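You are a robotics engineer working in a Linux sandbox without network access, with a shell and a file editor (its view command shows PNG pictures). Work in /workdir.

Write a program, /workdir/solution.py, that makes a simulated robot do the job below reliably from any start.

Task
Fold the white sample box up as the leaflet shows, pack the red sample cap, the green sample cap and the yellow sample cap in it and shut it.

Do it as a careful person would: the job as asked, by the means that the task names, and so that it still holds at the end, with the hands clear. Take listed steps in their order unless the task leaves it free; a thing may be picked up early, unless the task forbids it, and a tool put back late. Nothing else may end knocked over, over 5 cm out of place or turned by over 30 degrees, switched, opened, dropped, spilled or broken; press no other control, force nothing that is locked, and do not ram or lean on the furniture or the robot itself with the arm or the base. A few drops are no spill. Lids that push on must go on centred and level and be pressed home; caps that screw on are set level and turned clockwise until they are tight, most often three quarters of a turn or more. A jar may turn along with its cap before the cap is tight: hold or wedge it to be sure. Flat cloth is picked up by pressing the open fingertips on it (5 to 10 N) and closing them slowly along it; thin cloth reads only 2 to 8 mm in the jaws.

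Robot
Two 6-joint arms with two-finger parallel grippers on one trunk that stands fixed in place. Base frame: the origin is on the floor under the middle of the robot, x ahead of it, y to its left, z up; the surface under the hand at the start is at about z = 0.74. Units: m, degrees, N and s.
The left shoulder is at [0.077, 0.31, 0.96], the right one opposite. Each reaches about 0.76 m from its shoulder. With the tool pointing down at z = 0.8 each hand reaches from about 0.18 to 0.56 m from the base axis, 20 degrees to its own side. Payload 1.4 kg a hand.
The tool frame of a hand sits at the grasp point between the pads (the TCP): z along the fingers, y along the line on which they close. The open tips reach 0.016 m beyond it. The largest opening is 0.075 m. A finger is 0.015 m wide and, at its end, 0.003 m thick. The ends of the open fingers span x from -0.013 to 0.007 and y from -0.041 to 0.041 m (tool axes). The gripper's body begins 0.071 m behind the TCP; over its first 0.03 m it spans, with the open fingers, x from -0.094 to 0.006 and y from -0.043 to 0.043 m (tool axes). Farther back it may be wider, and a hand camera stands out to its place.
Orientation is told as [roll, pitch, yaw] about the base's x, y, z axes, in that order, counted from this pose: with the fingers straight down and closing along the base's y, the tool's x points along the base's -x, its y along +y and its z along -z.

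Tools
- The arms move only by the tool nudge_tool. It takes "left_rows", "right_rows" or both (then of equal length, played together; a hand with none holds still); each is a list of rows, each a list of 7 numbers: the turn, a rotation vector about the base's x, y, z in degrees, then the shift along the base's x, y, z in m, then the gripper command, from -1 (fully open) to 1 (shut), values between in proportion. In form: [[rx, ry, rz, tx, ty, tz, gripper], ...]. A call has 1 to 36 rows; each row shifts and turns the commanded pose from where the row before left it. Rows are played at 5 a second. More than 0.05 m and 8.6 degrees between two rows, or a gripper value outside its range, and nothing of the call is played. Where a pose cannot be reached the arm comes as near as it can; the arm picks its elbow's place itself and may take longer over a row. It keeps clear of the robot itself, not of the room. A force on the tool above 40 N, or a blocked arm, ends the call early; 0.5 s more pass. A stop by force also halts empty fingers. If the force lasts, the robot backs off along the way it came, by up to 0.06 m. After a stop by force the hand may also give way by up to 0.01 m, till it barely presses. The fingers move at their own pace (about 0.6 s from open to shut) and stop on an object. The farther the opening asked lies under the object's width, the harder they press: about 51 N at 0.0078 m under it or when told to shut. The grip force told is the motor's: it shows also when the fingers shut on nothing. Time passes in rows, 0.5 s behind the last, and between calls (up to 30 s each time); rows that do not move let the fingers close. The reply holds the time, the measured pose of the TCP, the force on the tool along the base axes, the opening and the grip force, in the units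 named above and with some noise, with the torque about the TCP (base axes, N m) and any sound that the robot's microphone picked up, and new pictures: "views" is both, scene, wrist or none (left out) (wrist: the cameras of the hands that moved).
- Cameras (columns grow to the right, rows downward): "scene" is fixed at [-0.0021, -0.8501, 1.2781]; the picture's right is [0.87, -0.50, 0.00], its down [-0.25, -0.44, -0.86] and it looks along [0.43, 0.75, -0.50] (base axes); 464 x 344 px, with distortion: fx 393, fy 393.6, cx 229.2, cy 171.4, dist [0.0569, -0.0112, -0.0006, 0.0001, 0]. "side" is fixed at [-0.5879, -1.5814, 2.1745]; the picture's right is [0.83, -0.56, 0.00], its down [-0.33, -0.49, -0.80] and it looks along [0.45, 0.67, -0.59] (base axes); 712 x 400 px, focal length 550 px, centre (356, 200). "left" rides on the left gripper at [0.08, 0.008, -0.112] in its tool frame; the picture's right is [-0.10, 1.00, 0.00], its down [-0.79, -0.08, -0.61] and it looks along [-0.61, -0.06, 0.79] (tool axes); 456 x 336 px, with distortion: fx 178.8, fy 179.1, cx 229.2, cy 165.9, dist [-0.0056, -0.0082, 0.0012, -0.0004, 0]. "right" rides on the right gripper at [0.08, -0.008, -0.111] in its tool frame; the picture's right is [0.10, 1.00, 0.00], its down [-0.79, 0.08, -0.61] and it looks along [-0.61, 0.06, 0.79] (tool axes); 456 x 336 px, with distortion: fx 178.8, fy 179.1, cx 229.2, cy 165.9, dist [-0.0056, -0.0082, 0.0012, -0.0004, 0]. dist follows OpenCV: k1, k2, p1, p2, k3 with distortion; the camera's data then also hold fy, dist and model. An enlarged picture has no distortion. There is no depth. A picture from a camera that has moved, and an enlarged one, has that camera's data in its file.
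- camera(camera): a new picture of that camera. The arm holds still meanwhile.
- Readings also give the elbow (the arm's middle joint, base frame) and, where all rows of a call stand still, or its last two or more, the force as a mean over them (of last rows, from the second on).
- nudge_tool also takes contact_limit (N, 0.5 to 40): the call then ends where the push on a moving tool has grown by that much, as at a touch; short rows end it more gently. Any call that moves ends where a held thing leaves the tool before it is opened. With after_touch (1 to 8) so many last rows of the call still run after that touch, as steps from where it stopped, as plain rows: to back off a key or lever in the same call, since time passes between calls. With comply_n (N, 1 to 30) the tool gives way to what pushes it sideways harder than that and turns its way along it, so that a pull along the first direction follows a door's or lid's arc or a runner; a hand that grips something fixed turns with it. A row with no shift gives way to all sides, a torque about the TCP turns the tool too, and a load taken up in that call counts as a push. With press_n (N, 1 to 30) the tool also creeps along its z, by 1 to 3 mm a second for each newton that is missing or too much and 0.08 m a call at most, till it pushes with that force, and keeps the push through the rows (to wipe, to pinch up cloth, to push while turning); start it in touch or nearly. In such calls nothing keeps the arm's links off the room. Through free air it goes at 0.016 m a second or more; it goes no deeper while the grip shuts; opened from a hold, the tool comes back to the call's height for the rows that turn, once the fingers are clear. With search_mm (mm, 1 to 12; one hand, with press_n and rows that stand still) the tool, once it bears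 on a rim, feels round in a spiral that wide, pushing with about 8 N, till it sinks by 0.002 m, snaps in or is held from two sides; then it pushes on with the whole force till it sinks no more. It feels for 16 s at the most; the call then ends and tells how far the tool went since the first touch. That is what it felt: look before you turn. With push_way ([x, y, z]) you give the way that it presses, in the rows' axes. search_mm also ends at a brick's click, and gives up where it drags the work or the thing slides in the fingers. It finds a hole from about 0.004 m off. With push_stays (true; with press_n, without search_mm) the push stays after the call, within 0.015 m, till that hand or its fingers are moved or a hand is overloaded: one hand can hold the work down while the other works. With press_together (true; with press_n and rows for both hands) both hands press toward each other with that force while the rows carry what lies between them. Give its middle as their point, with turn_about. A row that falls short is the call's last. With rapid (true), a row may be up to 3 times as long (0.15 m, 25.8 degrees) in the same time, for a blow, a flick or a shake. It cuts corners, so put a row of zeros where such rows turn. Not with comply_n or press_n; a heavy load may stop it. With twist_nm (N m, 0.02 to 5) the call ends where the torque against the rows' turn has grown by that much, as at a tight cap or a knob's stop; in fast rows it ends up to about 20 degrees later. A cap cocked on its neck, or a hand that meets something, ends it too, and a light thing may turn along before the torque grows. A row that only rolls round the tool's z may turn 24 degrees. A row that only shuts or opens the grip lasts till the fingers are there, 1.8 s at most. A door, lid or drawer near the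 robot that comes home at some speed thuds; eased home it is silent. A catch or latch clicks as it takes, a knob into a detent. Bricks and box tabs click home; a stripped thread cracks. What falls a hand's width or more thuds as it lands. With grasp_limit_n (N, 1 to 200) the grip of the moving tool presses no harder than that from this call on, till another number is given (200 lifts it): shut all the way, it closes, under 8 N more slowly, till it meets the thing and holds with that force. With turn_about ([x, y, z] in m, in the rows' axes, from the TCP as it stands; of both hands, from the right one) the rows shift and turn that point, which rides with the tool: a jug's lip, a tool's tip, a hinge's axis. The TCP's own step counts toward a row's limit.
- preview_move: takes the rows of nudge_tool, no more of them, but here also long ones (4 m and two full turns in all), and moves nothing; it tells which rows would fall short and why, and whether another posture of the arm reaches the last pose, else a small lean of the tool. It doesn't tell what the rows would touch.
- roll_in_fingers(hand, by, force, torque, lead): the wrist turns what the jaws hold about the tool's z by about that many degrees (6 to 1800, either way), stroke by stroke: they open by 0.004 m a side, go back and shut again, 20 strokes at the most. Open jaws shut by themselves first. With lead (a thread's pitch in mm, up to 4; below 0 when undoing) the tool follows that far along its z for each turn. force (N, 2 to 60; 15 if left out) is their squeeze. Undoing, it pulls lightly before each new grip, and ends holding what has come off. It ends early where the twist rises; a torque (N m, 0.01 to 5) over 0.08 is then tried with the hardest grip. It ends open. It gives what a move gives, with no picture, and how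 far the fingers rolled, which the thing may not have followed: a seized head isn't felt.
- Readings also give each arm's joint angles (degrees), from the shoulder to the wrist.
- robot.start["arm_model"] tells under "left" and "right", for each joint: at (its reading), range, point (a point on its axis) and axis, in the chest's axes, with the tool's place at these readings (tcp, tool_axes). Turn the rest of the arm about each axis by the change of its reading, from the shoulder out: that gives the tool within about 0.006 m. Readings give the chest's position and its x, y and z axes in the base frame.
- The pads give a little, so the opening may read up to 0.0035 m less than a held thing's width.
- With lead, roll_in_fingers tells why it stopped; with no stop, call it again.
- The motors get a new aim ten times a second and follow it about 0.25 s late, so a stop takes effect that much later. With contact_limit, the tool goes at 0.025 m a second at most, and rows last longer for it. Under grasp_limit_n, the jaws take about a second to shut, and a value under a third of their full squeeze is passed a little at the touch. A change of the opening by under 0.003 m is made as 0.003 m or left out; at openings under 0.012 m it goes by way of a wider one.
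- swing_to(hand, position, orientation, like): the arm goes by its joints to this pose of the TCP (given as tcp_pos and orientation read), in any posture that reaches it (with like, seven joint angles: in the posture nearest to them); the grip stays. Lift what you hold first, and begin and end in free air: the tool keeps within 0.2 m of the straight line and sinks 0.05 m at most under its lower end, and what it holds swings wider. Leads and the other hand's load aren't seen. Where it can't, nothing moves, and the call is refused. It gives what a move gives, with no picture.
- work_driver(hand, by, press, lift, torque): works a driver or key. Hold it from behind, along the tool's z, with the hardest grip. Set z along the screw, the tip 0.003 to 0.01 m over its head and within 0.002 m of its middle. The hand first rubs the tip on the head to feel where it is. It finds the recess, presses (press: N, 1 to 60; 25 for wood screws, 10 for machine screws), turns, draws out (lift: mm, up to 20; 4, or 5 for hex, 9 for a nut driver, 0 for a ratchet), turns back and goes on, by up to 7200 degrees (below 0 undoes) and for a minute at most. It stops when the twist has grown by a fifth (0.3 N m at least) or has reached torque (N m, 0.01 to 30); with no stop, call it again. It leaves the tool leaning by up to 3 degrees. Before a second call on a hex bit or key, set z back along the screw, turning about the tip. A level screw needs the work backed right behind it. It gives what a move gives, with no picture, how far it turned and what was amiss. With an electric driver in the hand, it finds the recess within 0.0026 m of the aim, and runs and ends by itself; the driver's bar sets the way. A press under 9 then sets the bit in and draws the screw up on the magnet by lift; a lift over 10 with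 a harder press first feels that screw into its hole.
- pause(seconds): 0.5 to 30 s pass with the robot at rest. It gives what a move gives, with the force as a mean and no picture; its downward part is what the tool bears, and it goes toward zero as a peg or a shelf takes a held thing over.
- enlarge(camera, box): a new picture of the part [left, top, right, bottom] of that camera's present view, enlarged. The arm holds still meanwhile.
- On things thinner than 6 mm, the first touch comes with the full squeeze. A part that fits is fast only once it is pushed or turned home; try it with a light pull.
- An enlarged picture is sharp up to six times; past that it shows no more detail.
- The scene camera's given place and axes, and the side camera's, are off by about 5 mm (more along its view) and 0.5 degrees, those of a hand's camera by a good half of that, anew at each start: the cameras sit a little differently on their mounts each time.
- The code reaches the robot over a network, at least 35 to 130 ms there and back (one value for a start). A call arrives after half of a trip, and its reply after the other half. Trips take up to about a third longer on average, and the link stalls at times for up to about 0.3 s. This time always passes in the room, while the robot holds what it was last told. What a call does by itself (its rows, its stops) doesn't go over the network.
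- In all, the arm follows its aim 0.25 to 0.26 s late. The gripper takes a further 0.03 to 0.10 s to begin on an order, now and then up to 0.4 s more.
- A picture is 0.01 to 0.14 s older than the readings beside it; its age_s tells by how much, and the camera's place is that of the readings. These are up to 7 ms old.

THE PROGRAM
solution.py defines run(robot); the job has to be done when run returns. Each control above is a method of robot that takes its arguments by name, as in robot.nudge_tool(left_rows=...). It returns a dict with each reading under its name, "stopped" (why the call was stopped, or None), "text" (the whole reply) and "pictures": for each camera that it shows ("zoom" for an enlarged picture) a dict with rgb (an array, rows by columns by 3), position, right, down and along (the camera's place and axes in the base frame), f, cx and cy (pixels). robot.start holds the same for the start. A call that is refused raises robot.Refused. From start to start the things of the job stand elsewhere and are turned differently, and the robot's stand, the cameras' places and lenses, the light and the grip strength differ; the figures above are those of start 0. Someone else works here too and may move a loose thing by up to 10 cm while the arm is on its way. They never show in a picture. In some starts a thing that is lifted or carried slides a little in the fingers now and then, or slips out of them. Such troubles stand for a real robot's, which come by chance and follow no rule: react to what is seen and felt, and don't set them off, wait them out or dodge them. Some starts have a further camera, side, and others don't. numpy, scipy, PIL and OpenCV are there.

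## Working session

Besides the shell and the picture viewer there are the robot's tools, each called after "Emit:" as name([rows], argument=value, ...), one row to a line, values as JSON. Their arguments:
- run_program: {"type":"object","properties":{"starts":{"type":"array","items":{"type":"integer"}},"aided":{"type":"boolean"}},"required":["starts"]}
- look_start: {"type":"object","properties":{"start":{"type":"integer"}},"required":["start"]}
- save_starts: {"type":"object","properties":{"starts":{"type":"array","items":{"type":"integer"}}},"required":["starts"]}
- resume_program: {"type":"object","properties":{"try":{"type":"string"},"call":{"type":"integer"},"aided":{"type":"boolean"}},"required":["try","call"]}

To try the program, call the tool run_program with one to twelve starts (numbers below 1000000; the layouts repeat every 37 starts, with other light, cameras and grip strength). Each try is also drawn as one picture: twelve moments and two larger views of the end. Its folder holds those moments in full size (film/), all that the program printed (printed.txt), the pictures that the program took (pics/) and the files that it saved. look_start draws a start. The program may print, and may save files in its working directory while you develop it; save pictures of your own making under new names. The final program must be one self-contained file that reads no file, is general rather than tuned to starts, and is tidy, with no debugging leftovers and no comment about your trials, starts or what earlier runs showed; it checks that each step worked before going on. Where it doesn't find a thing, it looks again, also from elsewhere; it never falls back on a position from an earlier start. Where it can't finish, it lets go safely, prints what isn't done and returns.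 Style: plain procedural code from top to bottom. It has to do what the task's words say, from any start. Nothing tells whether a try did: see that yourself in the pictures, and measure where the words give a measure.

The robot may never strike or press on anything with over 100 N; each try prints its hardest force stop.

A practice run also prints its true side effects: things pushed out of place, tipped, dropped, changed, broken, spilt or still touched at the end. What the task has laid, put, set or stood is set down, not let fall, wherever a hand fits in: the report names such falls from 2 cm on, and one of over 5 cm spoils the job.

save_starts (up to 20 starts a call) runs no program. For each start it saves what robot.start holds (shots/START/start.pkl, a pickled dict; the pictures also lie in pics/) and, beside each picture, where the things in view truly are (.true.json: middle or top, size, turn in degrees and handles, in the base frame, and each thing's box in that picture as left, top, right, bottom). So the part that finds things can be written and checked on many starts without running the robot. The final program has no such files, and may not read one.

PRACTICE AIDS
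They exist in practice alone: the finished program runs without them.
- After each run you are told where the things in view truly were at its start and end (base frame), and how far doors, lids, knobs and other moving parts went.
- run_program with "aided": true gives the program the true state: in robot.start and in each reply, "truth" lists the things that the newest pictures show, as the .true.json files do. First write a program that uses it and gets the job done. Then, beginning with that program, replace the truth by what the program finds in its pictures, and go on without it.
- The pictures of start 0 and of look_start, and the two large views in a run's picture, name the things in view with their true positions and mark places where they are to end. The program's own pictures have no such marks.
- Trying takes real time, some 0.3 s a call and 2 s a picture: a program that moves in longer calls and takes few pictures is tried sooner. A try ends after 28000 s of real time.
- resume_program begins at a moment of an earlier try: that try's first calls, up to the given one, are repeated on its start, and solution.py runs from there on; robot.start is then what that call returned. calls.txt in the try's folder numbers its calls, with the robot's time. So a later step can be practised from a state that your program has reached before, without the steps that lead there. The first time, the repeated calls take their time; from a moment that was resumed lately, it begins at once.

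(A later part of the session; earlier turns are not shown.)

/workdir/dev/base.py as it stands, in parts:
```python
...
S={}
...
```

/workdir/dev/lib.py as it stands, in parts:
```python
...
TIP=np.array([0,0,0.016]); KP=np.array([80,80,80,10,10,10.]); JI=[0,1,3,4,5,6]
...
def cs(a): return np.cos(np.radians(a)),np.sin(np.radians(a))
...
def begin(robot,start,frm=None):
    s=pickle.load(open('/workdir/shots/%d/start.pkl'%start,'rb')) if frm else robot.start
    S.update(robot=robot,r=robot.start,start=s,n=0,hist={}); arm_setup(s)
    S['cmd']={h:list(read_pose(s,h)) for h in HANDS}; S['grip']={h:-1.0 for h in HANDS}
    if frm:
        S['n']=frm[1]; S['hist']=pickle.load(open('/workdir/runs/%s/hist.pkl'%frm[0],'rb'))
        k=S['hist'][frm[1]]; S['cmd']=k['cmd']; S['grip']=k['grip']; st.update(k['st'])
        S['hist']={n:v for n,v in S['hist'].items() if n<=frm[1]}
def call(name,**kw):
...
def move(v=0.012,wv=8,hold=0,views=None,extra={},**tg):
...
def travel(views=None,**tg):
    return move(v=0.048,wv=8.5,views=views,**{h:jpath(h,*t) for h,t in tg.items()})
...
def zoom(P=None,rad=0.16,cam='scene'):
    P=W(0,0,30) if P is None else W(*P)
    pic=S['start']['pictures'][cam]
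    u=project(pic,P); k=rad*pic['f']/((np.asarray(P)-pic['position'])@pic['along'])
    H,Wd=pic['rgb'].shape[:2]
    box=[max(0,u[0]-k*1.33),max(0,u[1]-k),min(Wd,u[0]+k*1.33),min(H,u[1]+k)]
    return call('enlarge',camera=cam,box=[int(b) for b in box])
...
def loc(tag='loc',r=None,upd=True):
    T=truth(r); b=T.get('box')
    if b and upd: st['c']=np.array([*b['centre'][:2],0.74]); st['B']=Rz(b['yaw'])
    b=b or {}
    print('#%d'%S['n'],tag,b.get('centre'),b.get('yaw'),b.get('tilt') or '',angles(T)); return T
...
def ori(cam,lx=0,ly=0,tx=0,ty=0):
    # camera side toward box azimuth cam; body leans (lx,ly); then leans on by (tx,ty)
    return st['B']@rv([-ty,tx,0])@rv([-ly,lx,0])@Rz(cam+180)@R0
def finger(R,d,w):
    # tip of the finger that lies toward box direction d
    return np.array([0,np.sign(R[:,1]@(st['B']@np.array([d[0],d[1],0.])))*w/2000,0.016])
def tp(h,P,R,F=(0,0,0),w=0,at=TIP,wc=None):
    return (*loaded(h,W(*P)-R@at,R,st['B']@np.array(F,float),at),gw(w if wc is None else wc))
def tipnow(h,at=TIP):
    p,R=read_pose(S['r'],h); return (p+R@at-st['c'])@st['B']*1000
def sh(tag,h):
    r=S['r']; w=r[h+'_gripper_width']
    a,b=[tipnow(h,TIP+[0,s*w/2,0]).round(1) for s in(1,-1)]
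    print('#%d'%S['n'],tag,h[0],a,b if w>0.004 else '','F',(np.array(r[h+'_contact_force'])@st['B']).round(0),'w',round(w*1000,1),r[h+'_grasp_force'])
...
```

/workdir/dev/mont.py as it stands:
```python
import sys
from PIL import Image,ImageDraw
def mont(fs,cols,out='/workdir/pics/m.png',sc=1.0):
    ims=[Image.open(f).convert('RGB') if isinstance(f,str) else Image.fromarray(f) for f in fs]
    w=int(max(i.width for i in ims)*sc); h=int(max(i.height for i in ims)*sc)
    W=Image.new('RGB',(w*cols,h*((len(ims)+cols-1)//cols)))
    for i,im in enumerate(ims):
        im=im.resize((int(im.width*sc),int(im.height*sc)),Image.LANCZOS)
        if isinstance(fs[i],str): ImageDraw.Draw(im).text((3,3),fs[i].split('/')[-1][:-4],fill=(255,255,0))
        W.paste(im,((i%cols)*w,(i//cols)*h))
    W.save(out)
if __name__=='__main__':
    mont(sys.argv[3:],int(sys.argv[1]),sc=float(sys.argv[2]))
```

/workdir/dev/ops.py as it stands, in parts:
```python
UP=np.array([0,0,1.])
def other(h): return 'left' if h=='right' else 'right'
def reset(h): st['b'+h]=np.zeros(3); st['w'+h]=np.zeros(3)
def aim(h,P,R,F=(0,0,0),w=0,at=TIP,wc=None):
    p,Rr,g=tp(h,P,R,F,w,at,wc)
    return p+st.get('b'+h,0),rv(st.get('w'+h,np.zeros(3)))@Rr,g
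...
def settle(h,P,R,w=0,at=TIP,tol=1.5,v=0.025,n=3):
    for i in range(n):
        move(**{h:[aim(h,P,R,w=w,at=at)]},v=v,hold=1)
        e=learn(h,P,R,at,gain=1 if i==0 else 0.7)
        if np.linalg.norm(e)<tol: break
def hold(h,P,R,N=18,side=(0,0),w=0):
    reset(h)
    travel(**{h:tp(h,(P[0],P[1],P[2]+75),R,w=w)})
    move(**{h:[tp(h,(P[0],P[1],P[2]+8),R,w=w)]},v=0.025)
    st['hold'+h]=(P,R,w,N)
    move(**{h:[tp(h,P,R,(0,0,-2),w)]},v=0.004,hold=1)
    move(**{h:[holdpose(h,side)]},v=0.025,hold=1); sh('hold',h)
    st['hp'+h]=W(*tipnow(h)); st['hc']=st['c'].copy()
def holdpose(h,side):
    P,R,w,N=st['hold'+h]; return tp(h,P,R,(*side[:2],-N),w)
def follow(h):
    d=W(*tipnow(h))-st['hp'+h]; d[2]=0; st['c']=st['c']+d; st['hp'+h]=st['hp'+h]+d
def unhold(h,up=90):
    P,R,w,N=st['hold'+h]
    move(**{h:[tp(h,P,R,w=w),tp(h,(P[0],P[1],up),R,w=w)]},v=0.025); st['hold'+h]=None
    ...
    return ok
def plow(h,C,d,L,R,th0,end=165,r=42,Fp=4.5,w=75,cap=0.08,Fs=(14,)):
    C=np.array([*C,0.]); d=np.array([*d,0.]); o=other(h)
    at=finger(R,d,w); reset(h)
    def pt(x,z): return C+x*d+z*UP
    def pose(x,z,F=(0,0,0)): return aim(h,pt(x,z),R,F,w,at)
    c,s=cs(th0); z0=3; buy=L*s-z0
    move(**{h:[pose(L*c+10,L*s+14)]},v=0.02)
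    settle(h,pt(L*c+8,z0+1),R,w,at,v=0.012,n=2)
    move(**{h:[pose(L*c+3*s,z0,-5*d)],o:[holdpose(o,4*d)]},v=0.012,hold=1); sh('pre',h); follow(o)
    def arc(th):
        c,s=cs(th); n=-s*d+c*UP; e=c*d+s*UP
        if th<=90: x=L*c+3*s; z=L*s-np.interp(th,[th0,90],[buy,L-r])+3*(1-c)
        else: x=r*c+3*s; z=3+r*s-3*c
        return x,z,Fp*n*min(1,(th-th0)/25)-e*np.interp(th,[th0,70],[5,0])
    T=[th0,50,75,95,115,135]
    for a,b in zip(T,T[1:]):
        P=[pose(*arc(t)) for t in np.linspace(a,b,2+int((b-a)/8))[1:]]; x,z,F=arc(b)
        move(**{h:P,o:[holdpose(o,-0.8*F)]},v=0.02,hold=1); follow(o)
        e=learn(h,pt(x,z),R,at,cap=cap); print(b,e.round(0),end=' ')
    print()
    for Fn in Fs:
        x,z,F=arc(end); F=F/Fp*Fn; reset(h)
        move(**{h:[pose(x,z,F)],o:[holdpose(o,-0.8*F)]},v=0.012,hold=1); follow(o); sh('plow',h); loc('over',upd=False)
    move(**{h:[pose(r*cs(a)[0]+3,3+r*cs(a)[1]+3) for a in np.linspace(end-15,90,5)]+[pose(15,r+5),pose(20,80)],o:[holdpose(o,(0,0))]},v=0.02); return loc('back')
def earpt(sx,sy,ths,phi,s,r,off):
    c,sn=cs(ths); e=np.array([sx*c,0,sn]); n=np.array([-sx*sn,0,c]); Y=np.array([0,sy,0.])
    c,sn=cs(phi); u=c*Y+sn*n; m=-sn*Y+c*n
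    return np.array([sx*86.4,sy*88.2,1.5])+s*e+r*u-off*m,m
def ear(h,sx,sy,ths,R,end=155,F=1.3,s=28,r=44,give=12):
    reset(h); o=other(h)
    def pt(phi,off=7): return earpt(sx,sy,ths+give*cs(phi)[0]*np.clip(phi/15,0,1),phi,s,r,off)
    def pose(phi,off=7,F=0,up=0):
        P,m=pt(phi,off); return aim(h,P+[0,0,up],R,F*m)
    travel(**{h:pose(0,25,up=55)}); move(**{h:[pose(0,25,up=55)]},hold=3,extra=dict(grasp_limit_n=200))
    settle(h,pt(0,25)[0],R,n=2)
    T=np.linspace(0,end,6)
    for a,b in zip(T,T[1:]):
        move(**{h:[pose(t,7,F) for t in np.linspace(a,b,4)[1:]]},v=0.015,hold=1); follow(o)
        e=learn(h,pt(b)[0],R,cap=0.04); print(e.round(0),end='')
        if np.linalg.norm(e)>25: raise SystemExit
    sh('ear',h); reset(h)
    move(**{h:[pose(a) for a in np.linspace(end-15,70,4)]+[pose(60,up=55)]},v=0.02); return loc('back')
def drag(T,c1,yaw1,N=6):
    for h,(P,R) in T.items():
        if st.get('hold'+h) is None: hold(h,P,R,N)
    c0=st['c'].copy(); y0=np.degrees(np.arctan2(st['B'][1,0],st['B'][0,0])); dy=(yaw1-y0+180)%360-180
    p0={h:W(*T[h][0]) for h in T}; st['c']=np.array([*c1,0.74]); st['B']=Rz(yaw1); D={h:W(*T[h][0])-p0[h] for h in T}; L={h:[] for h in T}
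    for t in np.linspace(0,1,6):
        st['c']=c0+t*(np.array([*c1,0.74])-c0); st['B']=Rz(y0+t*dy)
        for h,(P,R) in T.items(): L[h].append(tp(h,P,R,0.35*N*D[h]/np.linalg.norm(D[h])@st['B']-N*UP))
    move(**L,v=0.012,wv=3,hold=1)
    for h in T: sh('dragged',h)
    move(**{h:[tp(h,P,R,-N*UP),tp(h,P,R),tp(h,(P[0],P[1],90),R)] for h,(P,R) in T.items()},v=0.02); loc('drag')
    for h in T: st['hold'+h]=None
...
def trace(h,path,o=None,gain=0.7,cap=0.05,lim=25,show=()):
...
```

Emit:
resume_program(try="031_start2", call=147, aided=true)

```text
start 2: the program ran to its end; ended at 269 s after 35 calls; force stops 0; side effects: sample carton is still touched; sample carton inner is still touched; picture: runs/034_start2/film.png
truly, at the start (base frame, m): white sample box middle [0.409, -0.18, 0.741], turned 172.0 degrees; red sample cap middle [0.278, 0.177, 0.753], turned 145.0 degrees; white sample box inside top [0.409, -0.182, 0.743], turned 172.0 degrees; green sample cap middle [0.496, 0.147, 0.753], turned 28.0 degrees; yellow sample cap middle [0.381, 0.129, 0.753], turned 1.0 degrees; white sample box right side middle [0.298, -0.164, 0.741], turned to 0.0 degrees (shut 90.0, open 0.0); white sample box right front ear middle [0.315, -0.048, 0.741], turned to -0.0 degrees (shut 90.0, open 0.0); white sample box front wall middle [0.426, -0.064, 0.741], turned to -0.0 degrees (shut 90.0, open 0.0); white sample box right back ear middle [0.282, -0.28, 0.741], turned to 0.0 degrees (shut 90.0, open 0.0); purple paste jar middle [0.235, 0.345, 0.759], turned -90.0 degrees; white sample box inner wall middle [0.434, -0.007, 0.741], turned to 0.0 degrees (shut 90.0, open 0.0); white sample box wall top middle [0.43, -0.035, 0.741], turned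 to -0.0 degrees (shut 90.0, open 0.0); white sample box back wall middle [0.393, -0.296, 0.741], turned to -0.0 degrees (shut 90.0, open 0.0); white sample box left side middle [0.52, -0.196, 0.741], turned to 0.0 degrees (shut 90.0, open 0.0); teal box middle [0.42, 0.43, 0.767], turned -90.0 degrees; white sample box left front ear middle [0.537, -0.08, 0.741], turned to -0.0 degrees (shut 90.0, open 0.0)
truly, at the end (base frame, m): white sample box middle [0.378, -0.16, 0.741], turned -180.0 degrees; red sample cap middle [0.278, 0.177, 0.753], turned 145.0 degrees; white sample box inside top [0.378, -0.162, 0.743], turned -180.0 degrees; green sample cap middle [0.496, 0.147, 0.753], turned 28.0 degrees; yellow sample cap middle [0.381, 0.129, 0.753], turned 1.0 degrees; white sample box wall top middle [0.377, -0.078, 0.795], turned to 20.9 degrees (shut 90.0, open 0.0); white sample box inner wall middle [0.377, -0.104, 0.803], turned to 49.5 degrees (shut 90.0, open 0.0); white sample box front wall middle [0.377, -0.072, 0.767], turned to 98.7 degrees (shut 90.0, open 0.0); white sample box right front ear middle [0.307, -0.088, 0.773], turned to 121.7 degrees (shut 90.0, open 0.0); white sample box back wall middle [0.379, -0.277, 0.741], turned to 0.0 degrees (shut 90.0, open 0.0); white sample box right back ear middle [0.311, -0.255, 0.774], turned to 77.9 degrees (shut 90.0, open 0.0); white sample box left front ear middle [0.449, -0.087, 0.774], turned to 123.1 degrees (shut 90.0, open 0.0); white sample box left back ear middle [0.447, -0.254, 0.775], turned to 76.6 degrees (shut 90.0, open 0.0); white sample box right side middle [0.283, -0.161, 0.766], turned to 72.3 degrees (shut 90.0, open 0.0); white sample box left side middle [0.472, -0.159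, 0.766], turned to 71.3 degrees (shut 90.0, open 0.0); white sample box lid middle [0.38, -0.389, 0.742], turned to -0.0 degrees (shut 90.0, open 0.0)
truly, parts that move: white sample box right side turns from 90 (shut) to 0 (open) degrees: 0 at the start, 0 to 89.2 on the way, 72.3 at the end; white sample box right front ear turns from 90 (shut) to 0 (open) degrees: -0 at the start, -0 to 121.7 on the way, 121.7 at the end; white sample box front wall turns from 90 (shut) to 0 (open) degrees: -0 at the start, -0 to 98.7 on the way, 98.7 at the end; white sample box right back ear turns from 90 (shut) to 0 (open) degrees: 0 at the start, 0 to 77.9 on the way, 77.9 at the end; white sample box inner wall turns from 90 (shut) to 0 (open) degrees: 0 at the start, 0 to 49.5 on the way, 49.5 at the end; white sample box wall top turns from 90 (shut) to 0 (open) degrees: -0 at the start, -0 to 20.9 on the way, 20.9 at the end; white sample box back wall turns from 90 (shut) to 0 (open) degrees: -0 at the start, -0 to -0 on the way, 0 at the end; white sample box left side turns from 90 (shut) to 0 (open) degrees: 0 at the start, 0 to 87 on the way, 71.3 at the end
#151 up [0.377, -0.16, 0.741] -179.0  lfe=77 ls=87 lbe=77 rbe=78 rs=61 fw=24 wt=7 iw=28 rfe=81
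#155 up [0.378, -0.16, 0.741] -180.0  rfe=81 rs=89 rbe=78 lbe=77 ls=74 fw=21 wt=7 iw=28 lfe=75
2,4,2 2,-3,-3 2,-3,-2 2,-1,-1 1,0,-1 #166  [0.378, -0.16, 0.741] -180.0  wt=7 fw=78 iw=28 rfe=85 lfe=85 rbe=78 lbe=77 rs=73 ls=70
-4,-7,-9 -3,0,-1 -2,3,6 -3,3,11 #171  [0.378, -0.16, 0.741] -180.0  wt=9 iw=33 fw=88 rfe=90 lfe=92 rbe=78 lbe=77 rs=73 ls=70
-3,2,8 #173  [0.378, -0.16, 0.741] -180.0  wt=11 iw=38 fw=93 rfe=100 lfe=100 rbe=78 lbe=77 rs=73 ls=71
-3,3,3 #175  [0.378, -0.16, 0.741] -180.0  wt=14 iw=43 fw=96 rfe=109 lfe=107 rbe=78 lbe=77 rs=72 ls=71
-2,2,-3 #177  [0.378, -0.16, 0.741] -180.0  wt=17 iw=48 fw=97 rfe=116 lfe=113 rbe=78 lbe=77 rs=71 ls=72
-2,1,-11 -2,0,-20 #180  [0.378, -0.16, 0.741] -180.0  wt=19 iw=49 fw=98 rfe=120 rbe=78 lfe=122 lbe=77 rs=72 ls=71
-1,-4,-28 #182 lim [0.378, -0.16, 0.741] -180.0  wt=21 iw=50 fw=99 rfe=122 rbe=78 lfe=123 lbe=77 rs=72 ls=71
```

```bash
cd /workdir; cat > dev/e10.py <<'EOF'
def run(robot):
    begin(robot,2,('034_start2',180)); sh('s','left')
    zoom((0,-80,60),0.09); zoom((0,-80,60),0.09,'side'); call('camera',camera='left'); call('camera',camera='right')
EOF
cat dev/lib.py dev/ops.py dev/e10.py > solution.py
```

```text
(no output)
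```

Emit:
resume_program(try="034_start2", call=180, aided=true)

```text
start 2: the program ran to its end; ended at 269 s after 4 calls; force stops 0; side effects: sample carton is still touched; sample carton inner is still touched; picture: runs/035_start2/film.png
truly, at the start (base frame, m): white sample box middle [0.409, -0.18, 0.741], turned 172.0 degrees; red sample cap middle [0.278, 0.177, 0.753], turned 145.0 degrees; white sample box inside top [0.409, -0.182, 0.743], turned 172.0 degrees; green sample cap middle [0.496, 0.147, 0.753], turned 28.0 degrees; yellow sample cap middle [0.381, 0.129, 0.753], turned 1.0 degrees; white sample box right side middle [0.298, -0.164, 0.741], turned to 0.0 degrees (shut 90.0, open 0.0); white sample box right front ear middle [0.315, -0.048, 0.741], turned to -0.0 degrees (shut 90.0, open 0.0); white sample box front wall middle [0.426, -0.064, 0.741], turned to -0.0 degrees (shut 90.0, open 0.0); white sample box right back ear middle [0.282, -0.28, 0.741], turned to 0.0 degrees (shut 90.0, open 0.0); purple paste jar middle [0.235, 0.345, 0.759], turned -90.0 degrees; white sample box inner wall middle [0.434, -0.007, 0.741], turned to 0.0 degrees (shut 90.0, open 0.0); white sample box wall top middle [0.43, -0.035, 0.741], turned to -0.0 degrees (shut 90.0, open 0.0); white sample box back wall middle [0.393, -0.296, 0.741], turned to -0.0 degrees (shut 90.0, open 0.0); white sample box left side middle [0.52, -0.196, 0.741], turned to 0.0 degrees (shut 90.0, open 0.0); teal box middle [0.42, 0.43, 0.767], turned -90.0 degrees; white sample box left front ear middle [0.537, -0.08, 0.741], turned to -0.0 degrees (shut 90.0, open 0.0)
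truly, at the end (base frame, m): white sample box middle [0.378, -0.16, 0.741], turned -180.0 degrees; red sample cap middle [0.278, 0.177, 0.753], turned 145.0 degrees; white sample box inside top [0.378, -0.162, 0.743], turned -180.0 degrees; green sample cap middle [0.496, 0.147, 0.753], turned 28.0 degrees; yellow sample cap middle [0.381, 0.129, 0.753], turned 1.0 degrees; white sample box wall top middle [0.377, -0.078, 0.795], turned to 19.6 degrees (shut 90.0, open 0.0); white sample box inner wall middle [0.377, -0.104, 0.803], turned to 49.4 degrees (shut 90.0, open 0.0); white sample box front wall middle [0.377, -0.072, 0.767], turned to 98.5 degrees (shut 90.0, open 0.0); white sample box right front ear middle [0.307, -0.087, 0.774], turned to 120.3 degrees (shut 90.0, open 0.0); white sample box back wall middle [0.379, -0.277, 0.742], turned to 0.0 degrees (shut 90.0, open 0.0); white sample box right back ear middle [0.311, -0.255, 0.774], turned to 77.9 degrees (shut 90.0, open 0.0); white sample box left front ear middle [0.449, -0.087, 0.774], turned to 121.8 degrees (shut 90.0, open 0.0); white sample box left back ear middle [0.447, -0.254, 0.775], turned to 76.6 degrees (shut 90.0, open 0.0); white sample box right side middle [0.283, -0.161, 0.766], turned to 71.9 degrees (shut 90.0, open 0.0); white sample box left side middle [0.473, -0.159, 0.766], turned to 70.7 degrees (shut 90.0, open 0.0); white sample box lid middle [0.38, -0.389, 0.742], turned to -0.0 degrees (shut 90.0, open 0.0)
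truly, parts that move: white sample box right side turns from 90 (shut) to 0 (open) degrees: 0 at the start, 0 to 89.2 on the way, 71.9 at the end; white sample box right front ear turns from 90 (shut) to 0 (open) degrees: -0 at the start, -0 to 120.3 on the way, 120.3 at the end; white sample box front wall turns from 90 (shut) to 0 (open) degrees: -0 at the start, -0 to 98.5 on the way, 98.5 at the end; white sample box right back ear turns from 90 (shut) to 0 (open) degrees: 0 at the start, 0 to 77.9 on the way, 77.9 at the end; white sample box inner wall turns from 90 (shut) to 0 (open) degrees: 0 at the start, 0 to 49.4 on the way, 49.4 at the end; white sample box wall top turns from 90 (shut) to 0 (open) degrees: -0 at the start, -0 to 19.6 on the way, 19.6 at the end; white sample box back wall turns from 90 (shut) to 0 (open) degrees: -0 at the start, -0 to -0 on the way, 0 at the end; white sample box left side turns from 90 (shut) to 0 (open) degrees: 0 at the start, 0 to 87 on the way, 70.7 at the end
#180 s l [  1.8 -95.4  48.9] [  1.8 -51.8  63.8] F [ 4. -9. 10.] w 46.1 0.0
```

```bash
cd /workdir; python3 dev/mont.py 2 1.3 $(ls runs/035_start2/pics/*.png | tail -4)
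```

```text
(no output)
```

View /workdir/pics/m.png

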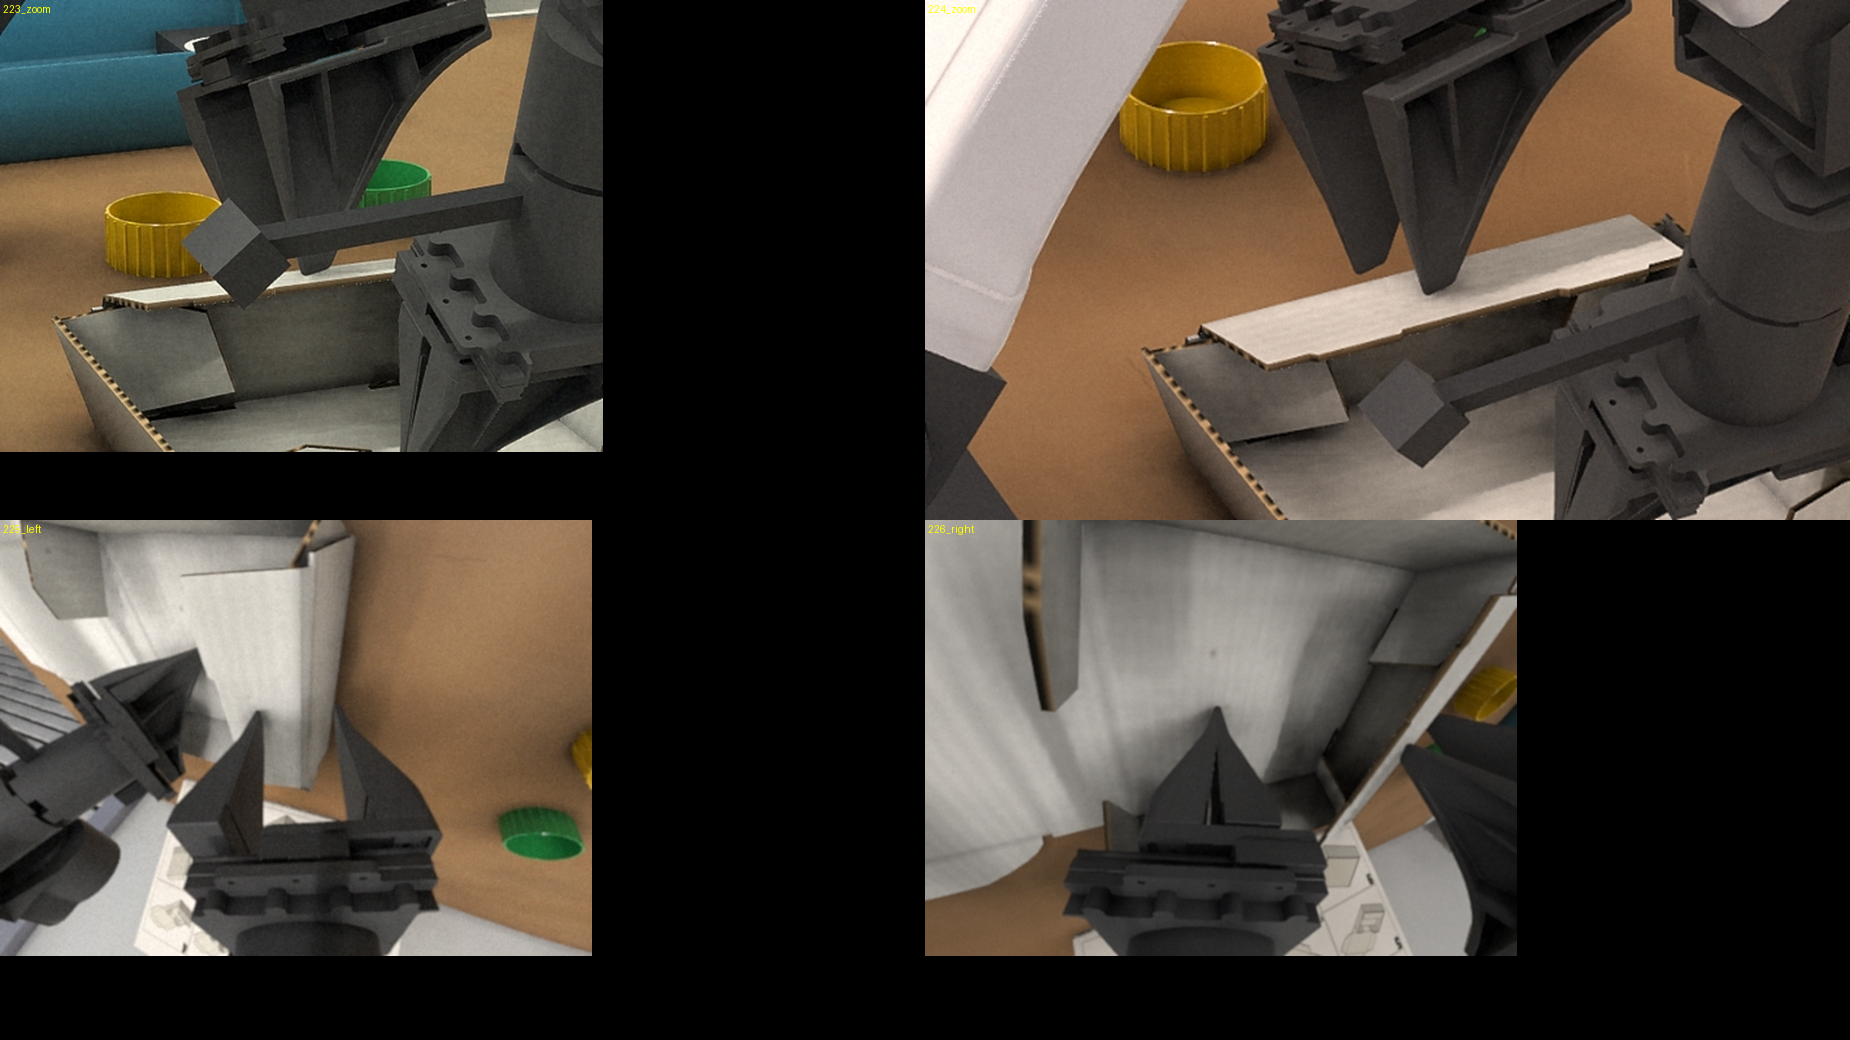

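```bash
cd /workdir; cat > dev/e10.py <<'EOF'
def run(robot):
    begin(robot,2,('028_start2',49)); reset('right'); reset('left')
    unhold('left',60); R=ori(0,25,-25)
    move(left=[tp('left',(-44,-50,60),R),tp('left',(-44,-50,36),R)],v=0.015,hold=1)
    RB=ori(90,0,20,-5,0); at=finger(RB,(-1,0),75)
    for a,b,z in((6,10,27),(10,12,22),(14,14,18),(17,16,14)):
        move(left=[tp('left',(-42,-50,z),R,(a*0.25,0,-a))],right=[tp('right',(-42,45,z),RB,(b*0.25,0,-b),75,at)],v=0.015,hold=2); sh('l','left'); sh('r','right'); loc(upd=False)
    move(left=[tp('left',(-46,-50,30),R),tp('left',(-60,-50,50),R),tp('left',(-80,-50,75),R)],right=[tp('right',(x,45,z),RB,(0,0,0),75,at) for x,z in((-46,30),(-60,50),(-90,70))],v=0.015,hold=2); loc()
EOF
cat dev/lib.py dev/ops.py dev/e10.py > solution.py
```

```text
(no output)
```

Emit:
resume_program(try="028_start2", call=49, aided=true)

```text
start 2: the program ran to its end; ended at 107 s after 12 calls; force stops 0; side effects: none; picture: runs/036_start2/film.png
truly, at the start (base frame, m): white sample box middle [0.409, -0.18, 0.741], turned 172.0 degrees; red sample cap middle [0.278, 0.177, 0.753], turned 145.0 degrees; white sample box inside top [0.409, -0.182, 0.743], turned 172.0 degrees; green sample cap middle [0.496, 0.147, 0.753], turned 28.0 degrees; yellow sample cap middle [0.381, 0.129, 0.753], turned 1.0 degrees; white sample box right side middle [0.298, -0.164, 0.741], turned to 0.0 degrees (shut 90.0, open 0.0); white sample box right front ear middle [0.315, -0.048, 0.741], turned to -0.0 degrees (shut 90.0, open 0.0); white sample box front wall middle [0.426, -0.064, 0.741], turned to -0.0 degrees (shut 90.0, open 0.0); white sample box right back ear middle [0.282, -0.28, 0.741], turned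 to 0.0 degrees (shut 90.0, open 0.0); purple paste jar middle [0.235, 0.345, 0.759], turned -90.0 degrees; white sample box inner wall middle [0.434, -0.007, 0.741], turned to 0.0 degrees (shut 90.0, open 0.0); white sample box wall top middle [0.43, -0.035, 0.741], turned to -0.0 degrees (shut 90.0, open 0.0); white sample box back wall middle [0.393, -0.296, 0.741], turned to -0.0 degrees (shut 90.0, open 0.0); white sample box left side middle [0.52, -0.196, 0.741], turned to 0.0 degrees (shut 90.0, open 0.0); teal box middle [0.42, 0.43, 0.767], turned -90.0 degrees; white sample box left front ear middle [0.537, -0.08, 0.741], turned to -0.0 degrees (shut 90.0, open 0.0)
truly, at the end (base frame, m): white sample box middle [0.399, -0.18, 0.742], turned 173.0 degrees; red sample cap middle [0.278, 0.177, 0.753], turned 145.0 degrees; white sample box inside top [0.399, -0.181, 0.743], turned 173.0 degrees; green sample cap middle [0.496, 0.147, 0.753], turned 28.0 degrees; yellow sample cap middle [0.381, 0.129, 0.753], turned 1.0 degrees; white sample box left side middle [0.484, -0.191, 0.767], turned to 91.7 degrees (shut 90.0, open 0.0); white sample box left front ear middle [0.516, -0.082, 0.768], turned to -36.8 degrees (shut 90.0, open 0.0); white sample box left back ear middle [0.487, -0.303, 0.767], turned to -36.8 degrees (shut 90.0, open 0.0); white sample box back wall middle [0.384, -0.296, 0.742], turned to -0.0 degrees (shut 90.0, open 0.0); white sample box front wall middle [0.414, -0.063, 0.742], turned to 0.0 degrees (shut 90.0, open 0.0); white sample box wall top middle [0.418, -0.035, 0.742], turned to -0.0 degrees (shut 90.0, open 0.0); white sample box inner wall middle [0.422, -0.006, 0.742], turned to -0.0 degrees (shut 90.0, open 0.0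); white sample box right side middle [0.306, -0.167, 0.766], turned to 73.3 degrees (shut 90.0, open 0.0); white sample box right back ear middle [0.29, -0.283, 0.766], turned to -2.8 degrees (shut 90.0, open 0.0); white sample box right front ear middle [0.32, -0.051, 0.766], turned to -2.8 degrees (shut 90.0, open 0.0); white sample box left lid wing middle [0.47, -0.424, 0.742], turned to 0.0 degrees (shut 90.0, open 0.0)
truly, parts that move: white sample box right side turns from 90 (shut) to 0 (open) degrees: 0 at the start, 0 to 73.3 on the way, 73.3 at the end; white sample box right front ear turns from 90 (shut) to 0 (open) degrees: -0 at the start, -2.8 to -0 on the way, -2.8 at the end; white sample box front wall turns from 90 (shut) to 0 (open) degrees: -0 at the start, -0 to -0 on the way, 0 at the end; white sample box right back ear turns from 90 (shut) to 0 (open) degrees: 0 at the start, -2.8 to 0 on the way, -2.8 at the end; white sample box inner wall turns from 90 (shut) to 0 (open) degrees: 0 at the start, 0 to 0 on the way, -0 at the end; white sample box wall top turns from 90 (shut) to 0 (open) degrees: -0 at the start, -0 to -0 on the way, -0 at the end; white sample box back wall turns from 90 (shut) to 0 (open) degrees: -0 at the start, -0 to -0 on the way, -0 at the end; white sample box left side turns from 90 (shut) to 0 (open) degrees: 0 at the start, 0 to 160.2 on the way, 91.7 at the end
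#52 l l [-18.3 -64.6   5.9]  F [ 0. -1.  5.] w 0.0 40.0
#52 r r [29.5 48.1 31.4] [-45.1  48.2  25.6] F [-2.  1. 10.] w 74.9 0.7
#53 loc [0.403, -0.181, 0.741] 173.0  lfe=-19 ls=143 lbe=-19 rfe=-3 rs=73 rbe=-3
#54 l l [-17.1 -64.8   4.2]  F [ 0. -1. 10.] w 0.0 40.7
#54 r r [31.  48.1 29.9] [-43.7  48.2  24.2] F [-3.  0. 11.] w 74.9 1.3
#55 loc [0.403, -0.181, 0.741] 173.0  lfe=-24 ls=145 lbe=-24 rfe=-3 rs=73 rbe=-3
#56 l l [-15.2 -65.9   2.1]  F [-1. -1. 16.] w 0.0 41.3
#56 r r [33.1 48.7 27.4] [-41.   49.   20.7] F [-2.  0. 15.] w 74.5 0.7
#57 loc [0.403, -0.181, 0.741] 173.0  lfe=-34 ls=149 lbe=-34 rfe=-3 rs=73 rbe=-3
#58 l l [-12.  -67.3  -0.9]  F [-1. -3. 21.] w 0.0 40.6
#58 r r [38.5 49.3 21.5] [-35.9  49.6  13.3] F [-4. -0. 17.] w 74.9 1.6
#59 loc [0.403, -0.181, 0.741] 173.0  lfe=-75 lbe=-75 ls=160 rfe=-3 rs=73 rbe=-3
#61 loc [0.399, -0.18, 0.742] 173.0  ls=92 lfe=-37 lbe=-37 rs=73 rbe=-3 rfe=-3
```

```bash
cd /workdir; python3 - <<'EOF'
s=open('dev/ops.py').read()
i=s.index("def plow("); j=s.index("def earpt(")
s=s[:i]+'''def fold(h,C,d,L,R,end,k=0.0032,jam=0,w=60,pre=5):
    C=np.array([*C,1.5]); d=np.array([*d,0.]); o=other(h); at=finger(R,d,w); reset(h); r=L-9
    def pose(x,z,F=(0,0,0)): return aim(h,C+x*d+(z-1.5)*UP,R,F,w,at)
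    travel(**{h:pose(L+12,60)})
    settle(h,C+(L+10)*d+6*UP,R,w,at,v=0.02,n=2)
    move(**{h:[pose(L+8,0,-2*UP)]},v=0.006,hold=1); sh('tbl',h)
    move(**{h:[pose(L,0,-2*UP-(pre+1.5)*d),pose(L,0,-0.5*UP-pre*d)],o:[holdpose(o,0.7*pre*d)]},v=0.012,hold=1); sh('pre',h); follow(o)
    def wp(th):
        c,s=cs(th); n=-s*d+c*UP; e=c*d+s*UP; M=k*(0.45*th+12)*min(1,th/15)+jam*np.interp(th,[135,145,160],[0,0.33,0.6])
        if th<=80: P=C+L*e-1.5*n-np.interp(th,[35,75],[0,L-r])*UP; F=M/L*1000*n-e*np.interp(th,[35,70],[pre,0])
        else: P=C+r*e-2.5*n; F=M/r*1000*(n+np.interp(th,[130,150],[0,-0.2])*e)
        return P,R,w,at,F
    T=[10,22,35,50,65,80,95,110,125,137]+list(np.arange(144,end,7 if jam else 12))+[end,end]
    trace(h,[wp(t) for t in T],o,show=(1,3,len(T)-1),cap=0.04); sh('over',h); reset(h)
    move(**{h:[aim(h,wp(a)[0]+3*UP,R,(0,0,0),w,at) for a in np.linspace(end-15,95,5)]+[pose(12,r+5),pose(16,80)],o:[holdpose(o,(0,0))]},v=0.02); return loc('back')
'''+s[j:]
i=s.index("def ear("); j=s.index("def drag(")
s=s[:i]+'''def ear(h,sx,sy,ths,R,phi0=0,end=158,s=28,r=44,give=9):
    reset(h); o=other(h)
    def pt(phi,off=7): return earpt(sx,sy,ths+give*cs(phi)[0]*np.clip((phi-phi0)/25,0,1),phi,s,r,off)
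    def pose(phi,off=7,up=0): return aim(h,pt(phi,off)[0]+[0,0,up],R)
    travel(**{h:pose(phi0,22,up=55)}); move(**{h:[pose(phi0,22,up=55)]},hold=3)
    move(**{h:[pose(phi0,22)]},v=0.02)
    trace(h,[(pt(a)[0],R,0,TIP,np.interp(a,[phi0,end],[0.3,1.4])*pt(a)[1]) for a in np.linspace(phi0,end,10)],o,cap=0.03,show=(9,)); reset(h)
    move(**{h:[pose(a) for a in np.linspace(end-15,70,4)]+[pose(60,up=55)]},v=0.02); return loc('back')
'''+s[j:]
open('dev/ops.py','w').write(s)
EOF
cat > dev/e10.py <<'EOF'
def run(robot):
    begin(robot,2); loc(r=robot.start)
    drag({'left':((0,-120,3),ori(0,14,-20)),'right':((0,200,3),ori(0))},(0.385,-0.125),182,8)
    hold('left',(5,-45,3),ori(0,14,-20),18,(0,2))
    T=fold('right',(86.4,45),(1,0),51.6,ori(90,0,15,10,0),158,jam=1)
    T=fold('right',(-86.4,45),(-1,0),51.6,ori(90,0,15,-10,0),158,jam=1)
    T=ear('right',-1,1,T['left side']['now'],ori(295,0,20),T['left back ear']['now'])
    T=ear('right',1,1,T['right side']['now'],ori(295,0,20),T['right back ear']['now'])
EOF
cat dev/lib.py dev/ops.py dev/e10.py > solution.py
```

```text
(no output)
```

Emit:
run_program(starts=[2], aided=true)

```text
start 2: the program ran to its end; ended at 38 s after 24 calls; force stops 0; side effects: sample carton is still touched; picture: runs/037_start2/film.png
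truly, at the start (base frame, m): white sample box middle [0.409, -0.18, 0.741], turned 172.0 degrees; red sample cap middle [0.278, 0.177, 0.753], turned 145.0 degrees; white sample box inside top [0.409, -0.182, 0.743], turned 172.0 degrees; green sample cap middle [0.496, 0.147, 0.753], turned 28.0 degrees; yellow sample cap middle [0.381, 0.129, 0.753], turned 1.0 degrees; white sample box right side middle [0.298, -0.164, 0.741], turned to 0.0 degrees (shut 90.0, open 0.0); white sample box right front ear middle [0.315, -0.048, 0.741], turned to -0.0 degrees (shut 90.0, open 0.0); white sample box front wall middle [0.426, -0.064, 0.741], turned to -0.0 degrees (shut 90.0, open 0.0); white sample box right back ear middle [0.282, -0.28, 0.741], turned to 0.0 degrees (shut 90.0, open 0.0); purple paste jar middle [0.235, 0.345, 0.759], turned -90.0 degrees; white sample box inner wall middle [0.434, -0.007, 0.741], turned to 0.0 degrees (shut 90.0, open 0.0); white sample box wall top middle [0.43, -0.035, 0.741], turned to -0.0 degrees (shut 90.0, open 0.0); white sample box back wall middle [0.393, -0.296, 0.741], turned to -0.0 degrees (shut 90.0, open 0.0); white sample box left side middle [0.52, -0.196, 0.741], turned to 0.0 degrees (shut 90.0, open 0.0); teal box middle [0.42, 0.43, 0.767], turned -90.0 degrees; white sample box left front ear middle [0.537, -0.08, 0.741], turned to -0.0 degrees (shut 90.0, open 0.0)
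truly, at the end (base frame, m): white sample box middle [0.394, -0.143, 0.741], turned 179.0 degrees; red sample cap middle [0.278, 0.177, 0.753], turned 145.0 degrees; white sample box inside top [0.394, -0.144, 0.743], turned 179.0 degrees; green sample cap middle [0.496, 0.147, 0.753], turned 28.0 degrees; yellow sample cap middle [0.381, 0.129, 0.753], turned 1.0 degrees; white sample box front wall middle [0.397, -0.025, 0.742], turned to 0.0 degrees (shut 90.0, open 0.0); white sample box right side middle [0.282, -0.14, 0.742], turned to 0.5 degrees (shut 90.0, open 0.0); white sample box wall top middle [0.398, 0.004, 0.742], turned to 0.1 degrees (shut 90.0, open 0.0); white sample box right back ear middle [0.279, -0.256, 0.742], turned to 0.0 degrees (shut 90.0, open 0.0); white sample box right front ear middle [0.285, -0.022, 0.742], turned to 0.0 degrees (shut 90.0, open 0.0); white sample box inner wall middle [0.398, 0.032, 0.742], turned to -0.0 degrees (shut 90.0, open 0.0); white sample box back wall middle [0.391, -0.26, 0.741], turned to 0.0 degrees (shut 90.0, open 0.0); white sample box left side middle [0.506, -0.145, 0.742], turned to 0.0 degrees (shut 90.0, open 0.0); white sample box left front ear middle [0.509, -0.028, 0.742], turned to 0.0 degrees (shut 90.0, open 0.0); white sample box right lid wing middle [0.286, -0.373, 0.742], turned to 0.1 degrees (shut 90.0, open 0.0); white sample box left back ear middle [0.503, -0.262, 0.742], turned to 0.0 degrees (shut 90.0, open 0.0)
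truly, parts that move: white sample box right side turns from 90 (shut) to 0 (open) degrees: 0 at the start, 0 to 6.1 on the way, 0.5 at the end; white sample box right front ear turns from 90 (shut) to 0 (open) degrees: -0 at the start, -0 to -0 on the way, 0 at the end; white sample box front wall turns from 90 (shut) to 0 (open) degrees: -0 at the start, -0 to -0 on the way, 0 at the end; white sample box right back ear turns from 90 (shut) to 0 (open) degrees: 0 at the start, 0 to 0 on the way, 0 at the end; white sample box inner wall turns from 90 (shut) to 0 (open) degrees: 0 at the start, 0 to 0 on the way, -0 at the end; white sample box wall top turns from 90 (shut) to 0 (open) degrees: -0 at the start, -0 to 0.1 on the way, 0.1 at the end; white sample box back wall turns from 90 (shut) to 0 (open) degrees: -0 at the start, -0 to -0 on the way, 0 at the end; white sample box left side turns from 90 (shut) to 0 (open) degrees: 0 at the start, 0 to 0 on the way, 0 at the end
#0 loc [0.409, -0.18, 0.741] 172.0  
#4 hold l [   2.9 -124.8    2.9]  F [ 0. -1.  9.] w 0.0 41.1
#8 hold r [ -1.2 199.7   2.2]  F [1. 1. 7.] w 0.0 44.1
#9 dragged l [  -4.4 -114.5    2.2]  F [-3.  3.  5.] w 0.0 41.2
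#9 dragged r [ -0.9 198.    2.2]  F [-1.  2.  8.] w 0.0 43.8
#11 drag [0.393, -0.143, 0.742] 178.0  
#15 hold l [ 11.3 -48.5   1.4]  F [ 1. -4. 20.] w 0.0 40.6
#19 tbl r [149.   47.1   2. ] [90.1 46.9 11.9] F [ 3.  2. 12.] w 59.8 0.2
#20 pre r [133.9  43.5   2.5] [74.9 43.8 13.7] F [4. 1. 6.] w 60.1 2.0
8,-1,1 33,14,-12 #23  [0.394, -0.143, 0.741] 179.0  
#24 lim [0.394, -0.143, 0.741] 179.0
```

```bash
cd /workdir; cat > dev/e10.py <<'EOF'
def lift(h,C,d,L,R,pre,top=12,w=50):
    C=np.array([*C,1.5]); d=np.array([*d,0.]); o=other(h); at=finger(R,d,w); reset(h)
    def pose(x,z,F=(0,0,0)): return aim(h,C+x*d+(z-1.5)*UP,R,F,w,at)
    travel(**{h:pose(L+12,40)})
    move(**{h:[pose(L+10,8),pose(L+8,0,-3*UP)]},v=0.01,hold=2); a=tipnow(h,at).round(1)
    move(**{h:[pose(L,0,-3*UP-(pre)*d),pose(L,0,-1*UP-pre*d)],o:[holdpose(o,0.7*pre*d)]},v=0.015,hold=1); b=tipnow(h,at).round(1); follow(o); F0=S['r'][h+'_contact_force']
    P=[]
    for th in np.linspace(0,top,5)[1:]:
        c,s=cs(th); P.append(pose(L*c,L*s,(-s*d+c*UP)*2*min(1,th/12)-pre*(c*d+s*UP)))
    move(**{h:P},v=0.02,hold=1); loc('%s %s %s %s %s'%(pre,a,b,tipnow(h,at).round(1),F0),upd=False)
    move(**{h:[pose(L+5,12),pose(L+10,40)],o:[holdpose(o,(0,0))]},v=0.02)
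def run(robot):
    begin(robot,2,('037_start2',15))
    for pre,ly,lx in((6,0,6),(9,0,6),(9,15,6),(9,0,15),(12,0,6)):
        loc(); lift('right',(86.4,55),(1,0),51.6,ori(90,0,ly,lx,0),pre)
EOF
cat dev/lib.py dev/ops.py dev/e10.py > solution.py
```

```text
(no output)
```

Emit:
resume_program(try="037_start2", call=15, aided=true)

```text
start 2: the program ran to its end; ended at 38 s after 10 calls; force stops 0; side effects: sample carton is still touched; picture: runs/038_start2/film.png
truly, at the start (base frame, m): white sample box middle [0.409, -0.18, 0.741], turned 172.0 degrees; red sample cap middle [0.278, 0.177, 0.753], turned 145.0 degrees; white sample box inside top [0.409, -0.182, 0.743], turned 172.0 degrees; green sample cap middle [0.496, 0.147, 0.753], turned 28.0 degrees; yellow sample cap middle [0.381, 0.129, 0.753], turned 1.0 degrees; white sample box right side middle [0.298, -0.164, 0.741], turned to 0.0 degrees (shut 90.0, open 0.0); white sample box right front ear middle [0.315, -0.048, 0.741], turned to -0.0 degrees (shut 90.0, open 0.0); white sample box front wall middle [0.426, -0.064, 0.741], turned to -0.0 degrees (shut 90.0, open 0.0); white sample box right back ear middle [0.282, -0.28, 0.741], turned to 0.0 degrees (shut 90.0, open 0.0); purple paste jar middle [0.235, 0.345, 0.759], turned -90.0 degrees; white sample box inner wall middle [0.434, -0.007, 0.741], turned to 0.0 degrees (shut 90.0, open 0.0); white sample box wall top middle [0.43, -0.035, 0.741], turned to -0.0 degrees (shut 90.0, open 0.0); white sample box back wall middle [0.393, -0.296, 0.741], turned to -0.0 degrees (shut 90.0, open 0.0); white sample box left side middle [0.52, -0.196, 0.741], turned to 0.0 degrees (shut 90.0, open 0.0); teal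 box middle [0.42, 0.43, 0.767], turned -90.0 degrees; white sample box left front ear middle [0.537, -0.08, 0.741], turned to -0.0 degrees (shut 90.0, open 0.0)
truly, at the end (base frame, m): white sample box middle [0.393, -0.143, 0.741], turned 178.0 degrees; red sample cap middle [0.278, 0.177, 0.753], turned 145.0 degrees; white sample box inside top [0.393, -0.145, 0.743], turned 178.0 degrees; green sample cap middle [0.496, 0.147, 0.753], turned 28.0 degrees; yellow sample cap middle [0.381, 0.129, 0.753], turned 1.0 degrees; white sample box front wall middle [0.397, -0.026, 0.742], turned to 0.0 degrees (shut 90.0, open 0.0); white sample box right side middle [0.281, -0.139, 0.742], turned to 1.4 degrees (shut 90.0, open 0.0); white sample box right back ear middle [0.277, -0.256, 0.742], turned to 0.0 degrees (shut 90.0, open 0.0); white sample box wall top middle [0.398, 0.003, 0.742], turned to 0.1 degrees (shut 90.0, open 0.0); white sample box right front ear middle [0.285, -0.022, 0.742], turned to 0.0 degrees (shut 90.0, open 0.0); white sample box inner wall middle [0.399, 0.032, 0.742], turned to -0.0 degrees (shut 90.0, open 0.0); white sample box left side middle [0.505, -0.147, 0.742], turned to 0.0 degrees (shut 90.0, open 0.0); white sample box left front ear middle [0.509, -0.029, 0.742], turned to 0.0 degrees (shut 90.0, open 0.0); white sample box back wall middle [0.389, -0.26, 0.741], turned to 0.0 degrees (shut 90.0, open 0.0); white sample box right lid wing middle [0.284, -0.372, 0.742], turned to 0.1 degrees (shut 90.0, open 0.0); white sample box left back ear middle [0.501, -0.263, 0.742], turned to 0.0 degrees (shut 90.0, open 0.0)
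truly, parts that move: white sample box right side turns from 90 (shut) to 0 (open) degrees: 0 at the start, 0 to 1.4 on the way, 1.4 at the end; white sample box right front ear turns from 90 (shut) to 0 (open) degrees: -0 at the start, -0 to -0 on the way, 0 at the end; white sample box front wall turns from 90 (shut) to 0 (open) degrees: -0 at the start, -0 to -0 on the way, 0 at the end; white sample box right back ear turns from 90 (shut) to 0 (open) degrees: 0 at the start, 0 to 0 on the way, 0 at the end; white sample box inner wall turns from 90 (shut) to 0 (open) degrees: 0 at the start, 0 to 0 on the way, -0 at the end; white sample box wall top turns from 90 (shut) to 0 (open) degrees: -0 at the start, -0 to 0.1 on the way, 0.1 at the end; white sample box back wall turns from 90 (shut) to 0 (open) degrees: -0 at the start, -0 to -0 on the way, 0 at the end; white sample box left side turns from 90 (shut) to 0 (open) degrees: 0 at the start, 0 to 0 on the way, 0 at the end
#16 loc [0.393, -0.143, 0.741] 178.0  
#21 6 [148.   53.5   1.6] [134.   53.    1.9] [91.2 35.7 17.8] [-6.3, -1.1, 1.2] [0.393, -0.143, 0.741] 178.0  rs=1
#23 loc [0.393, -0.143, 0.741] 178.0  rs=1
REACH 24 right hand out of reach, approached as far as the arm can row 2 (row 2: the arm would meet the other arm; short by 0.003 m and 0.0 degrees
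#25 abort [0.393, -0.143, 0.741] 178.0  rs=1
```

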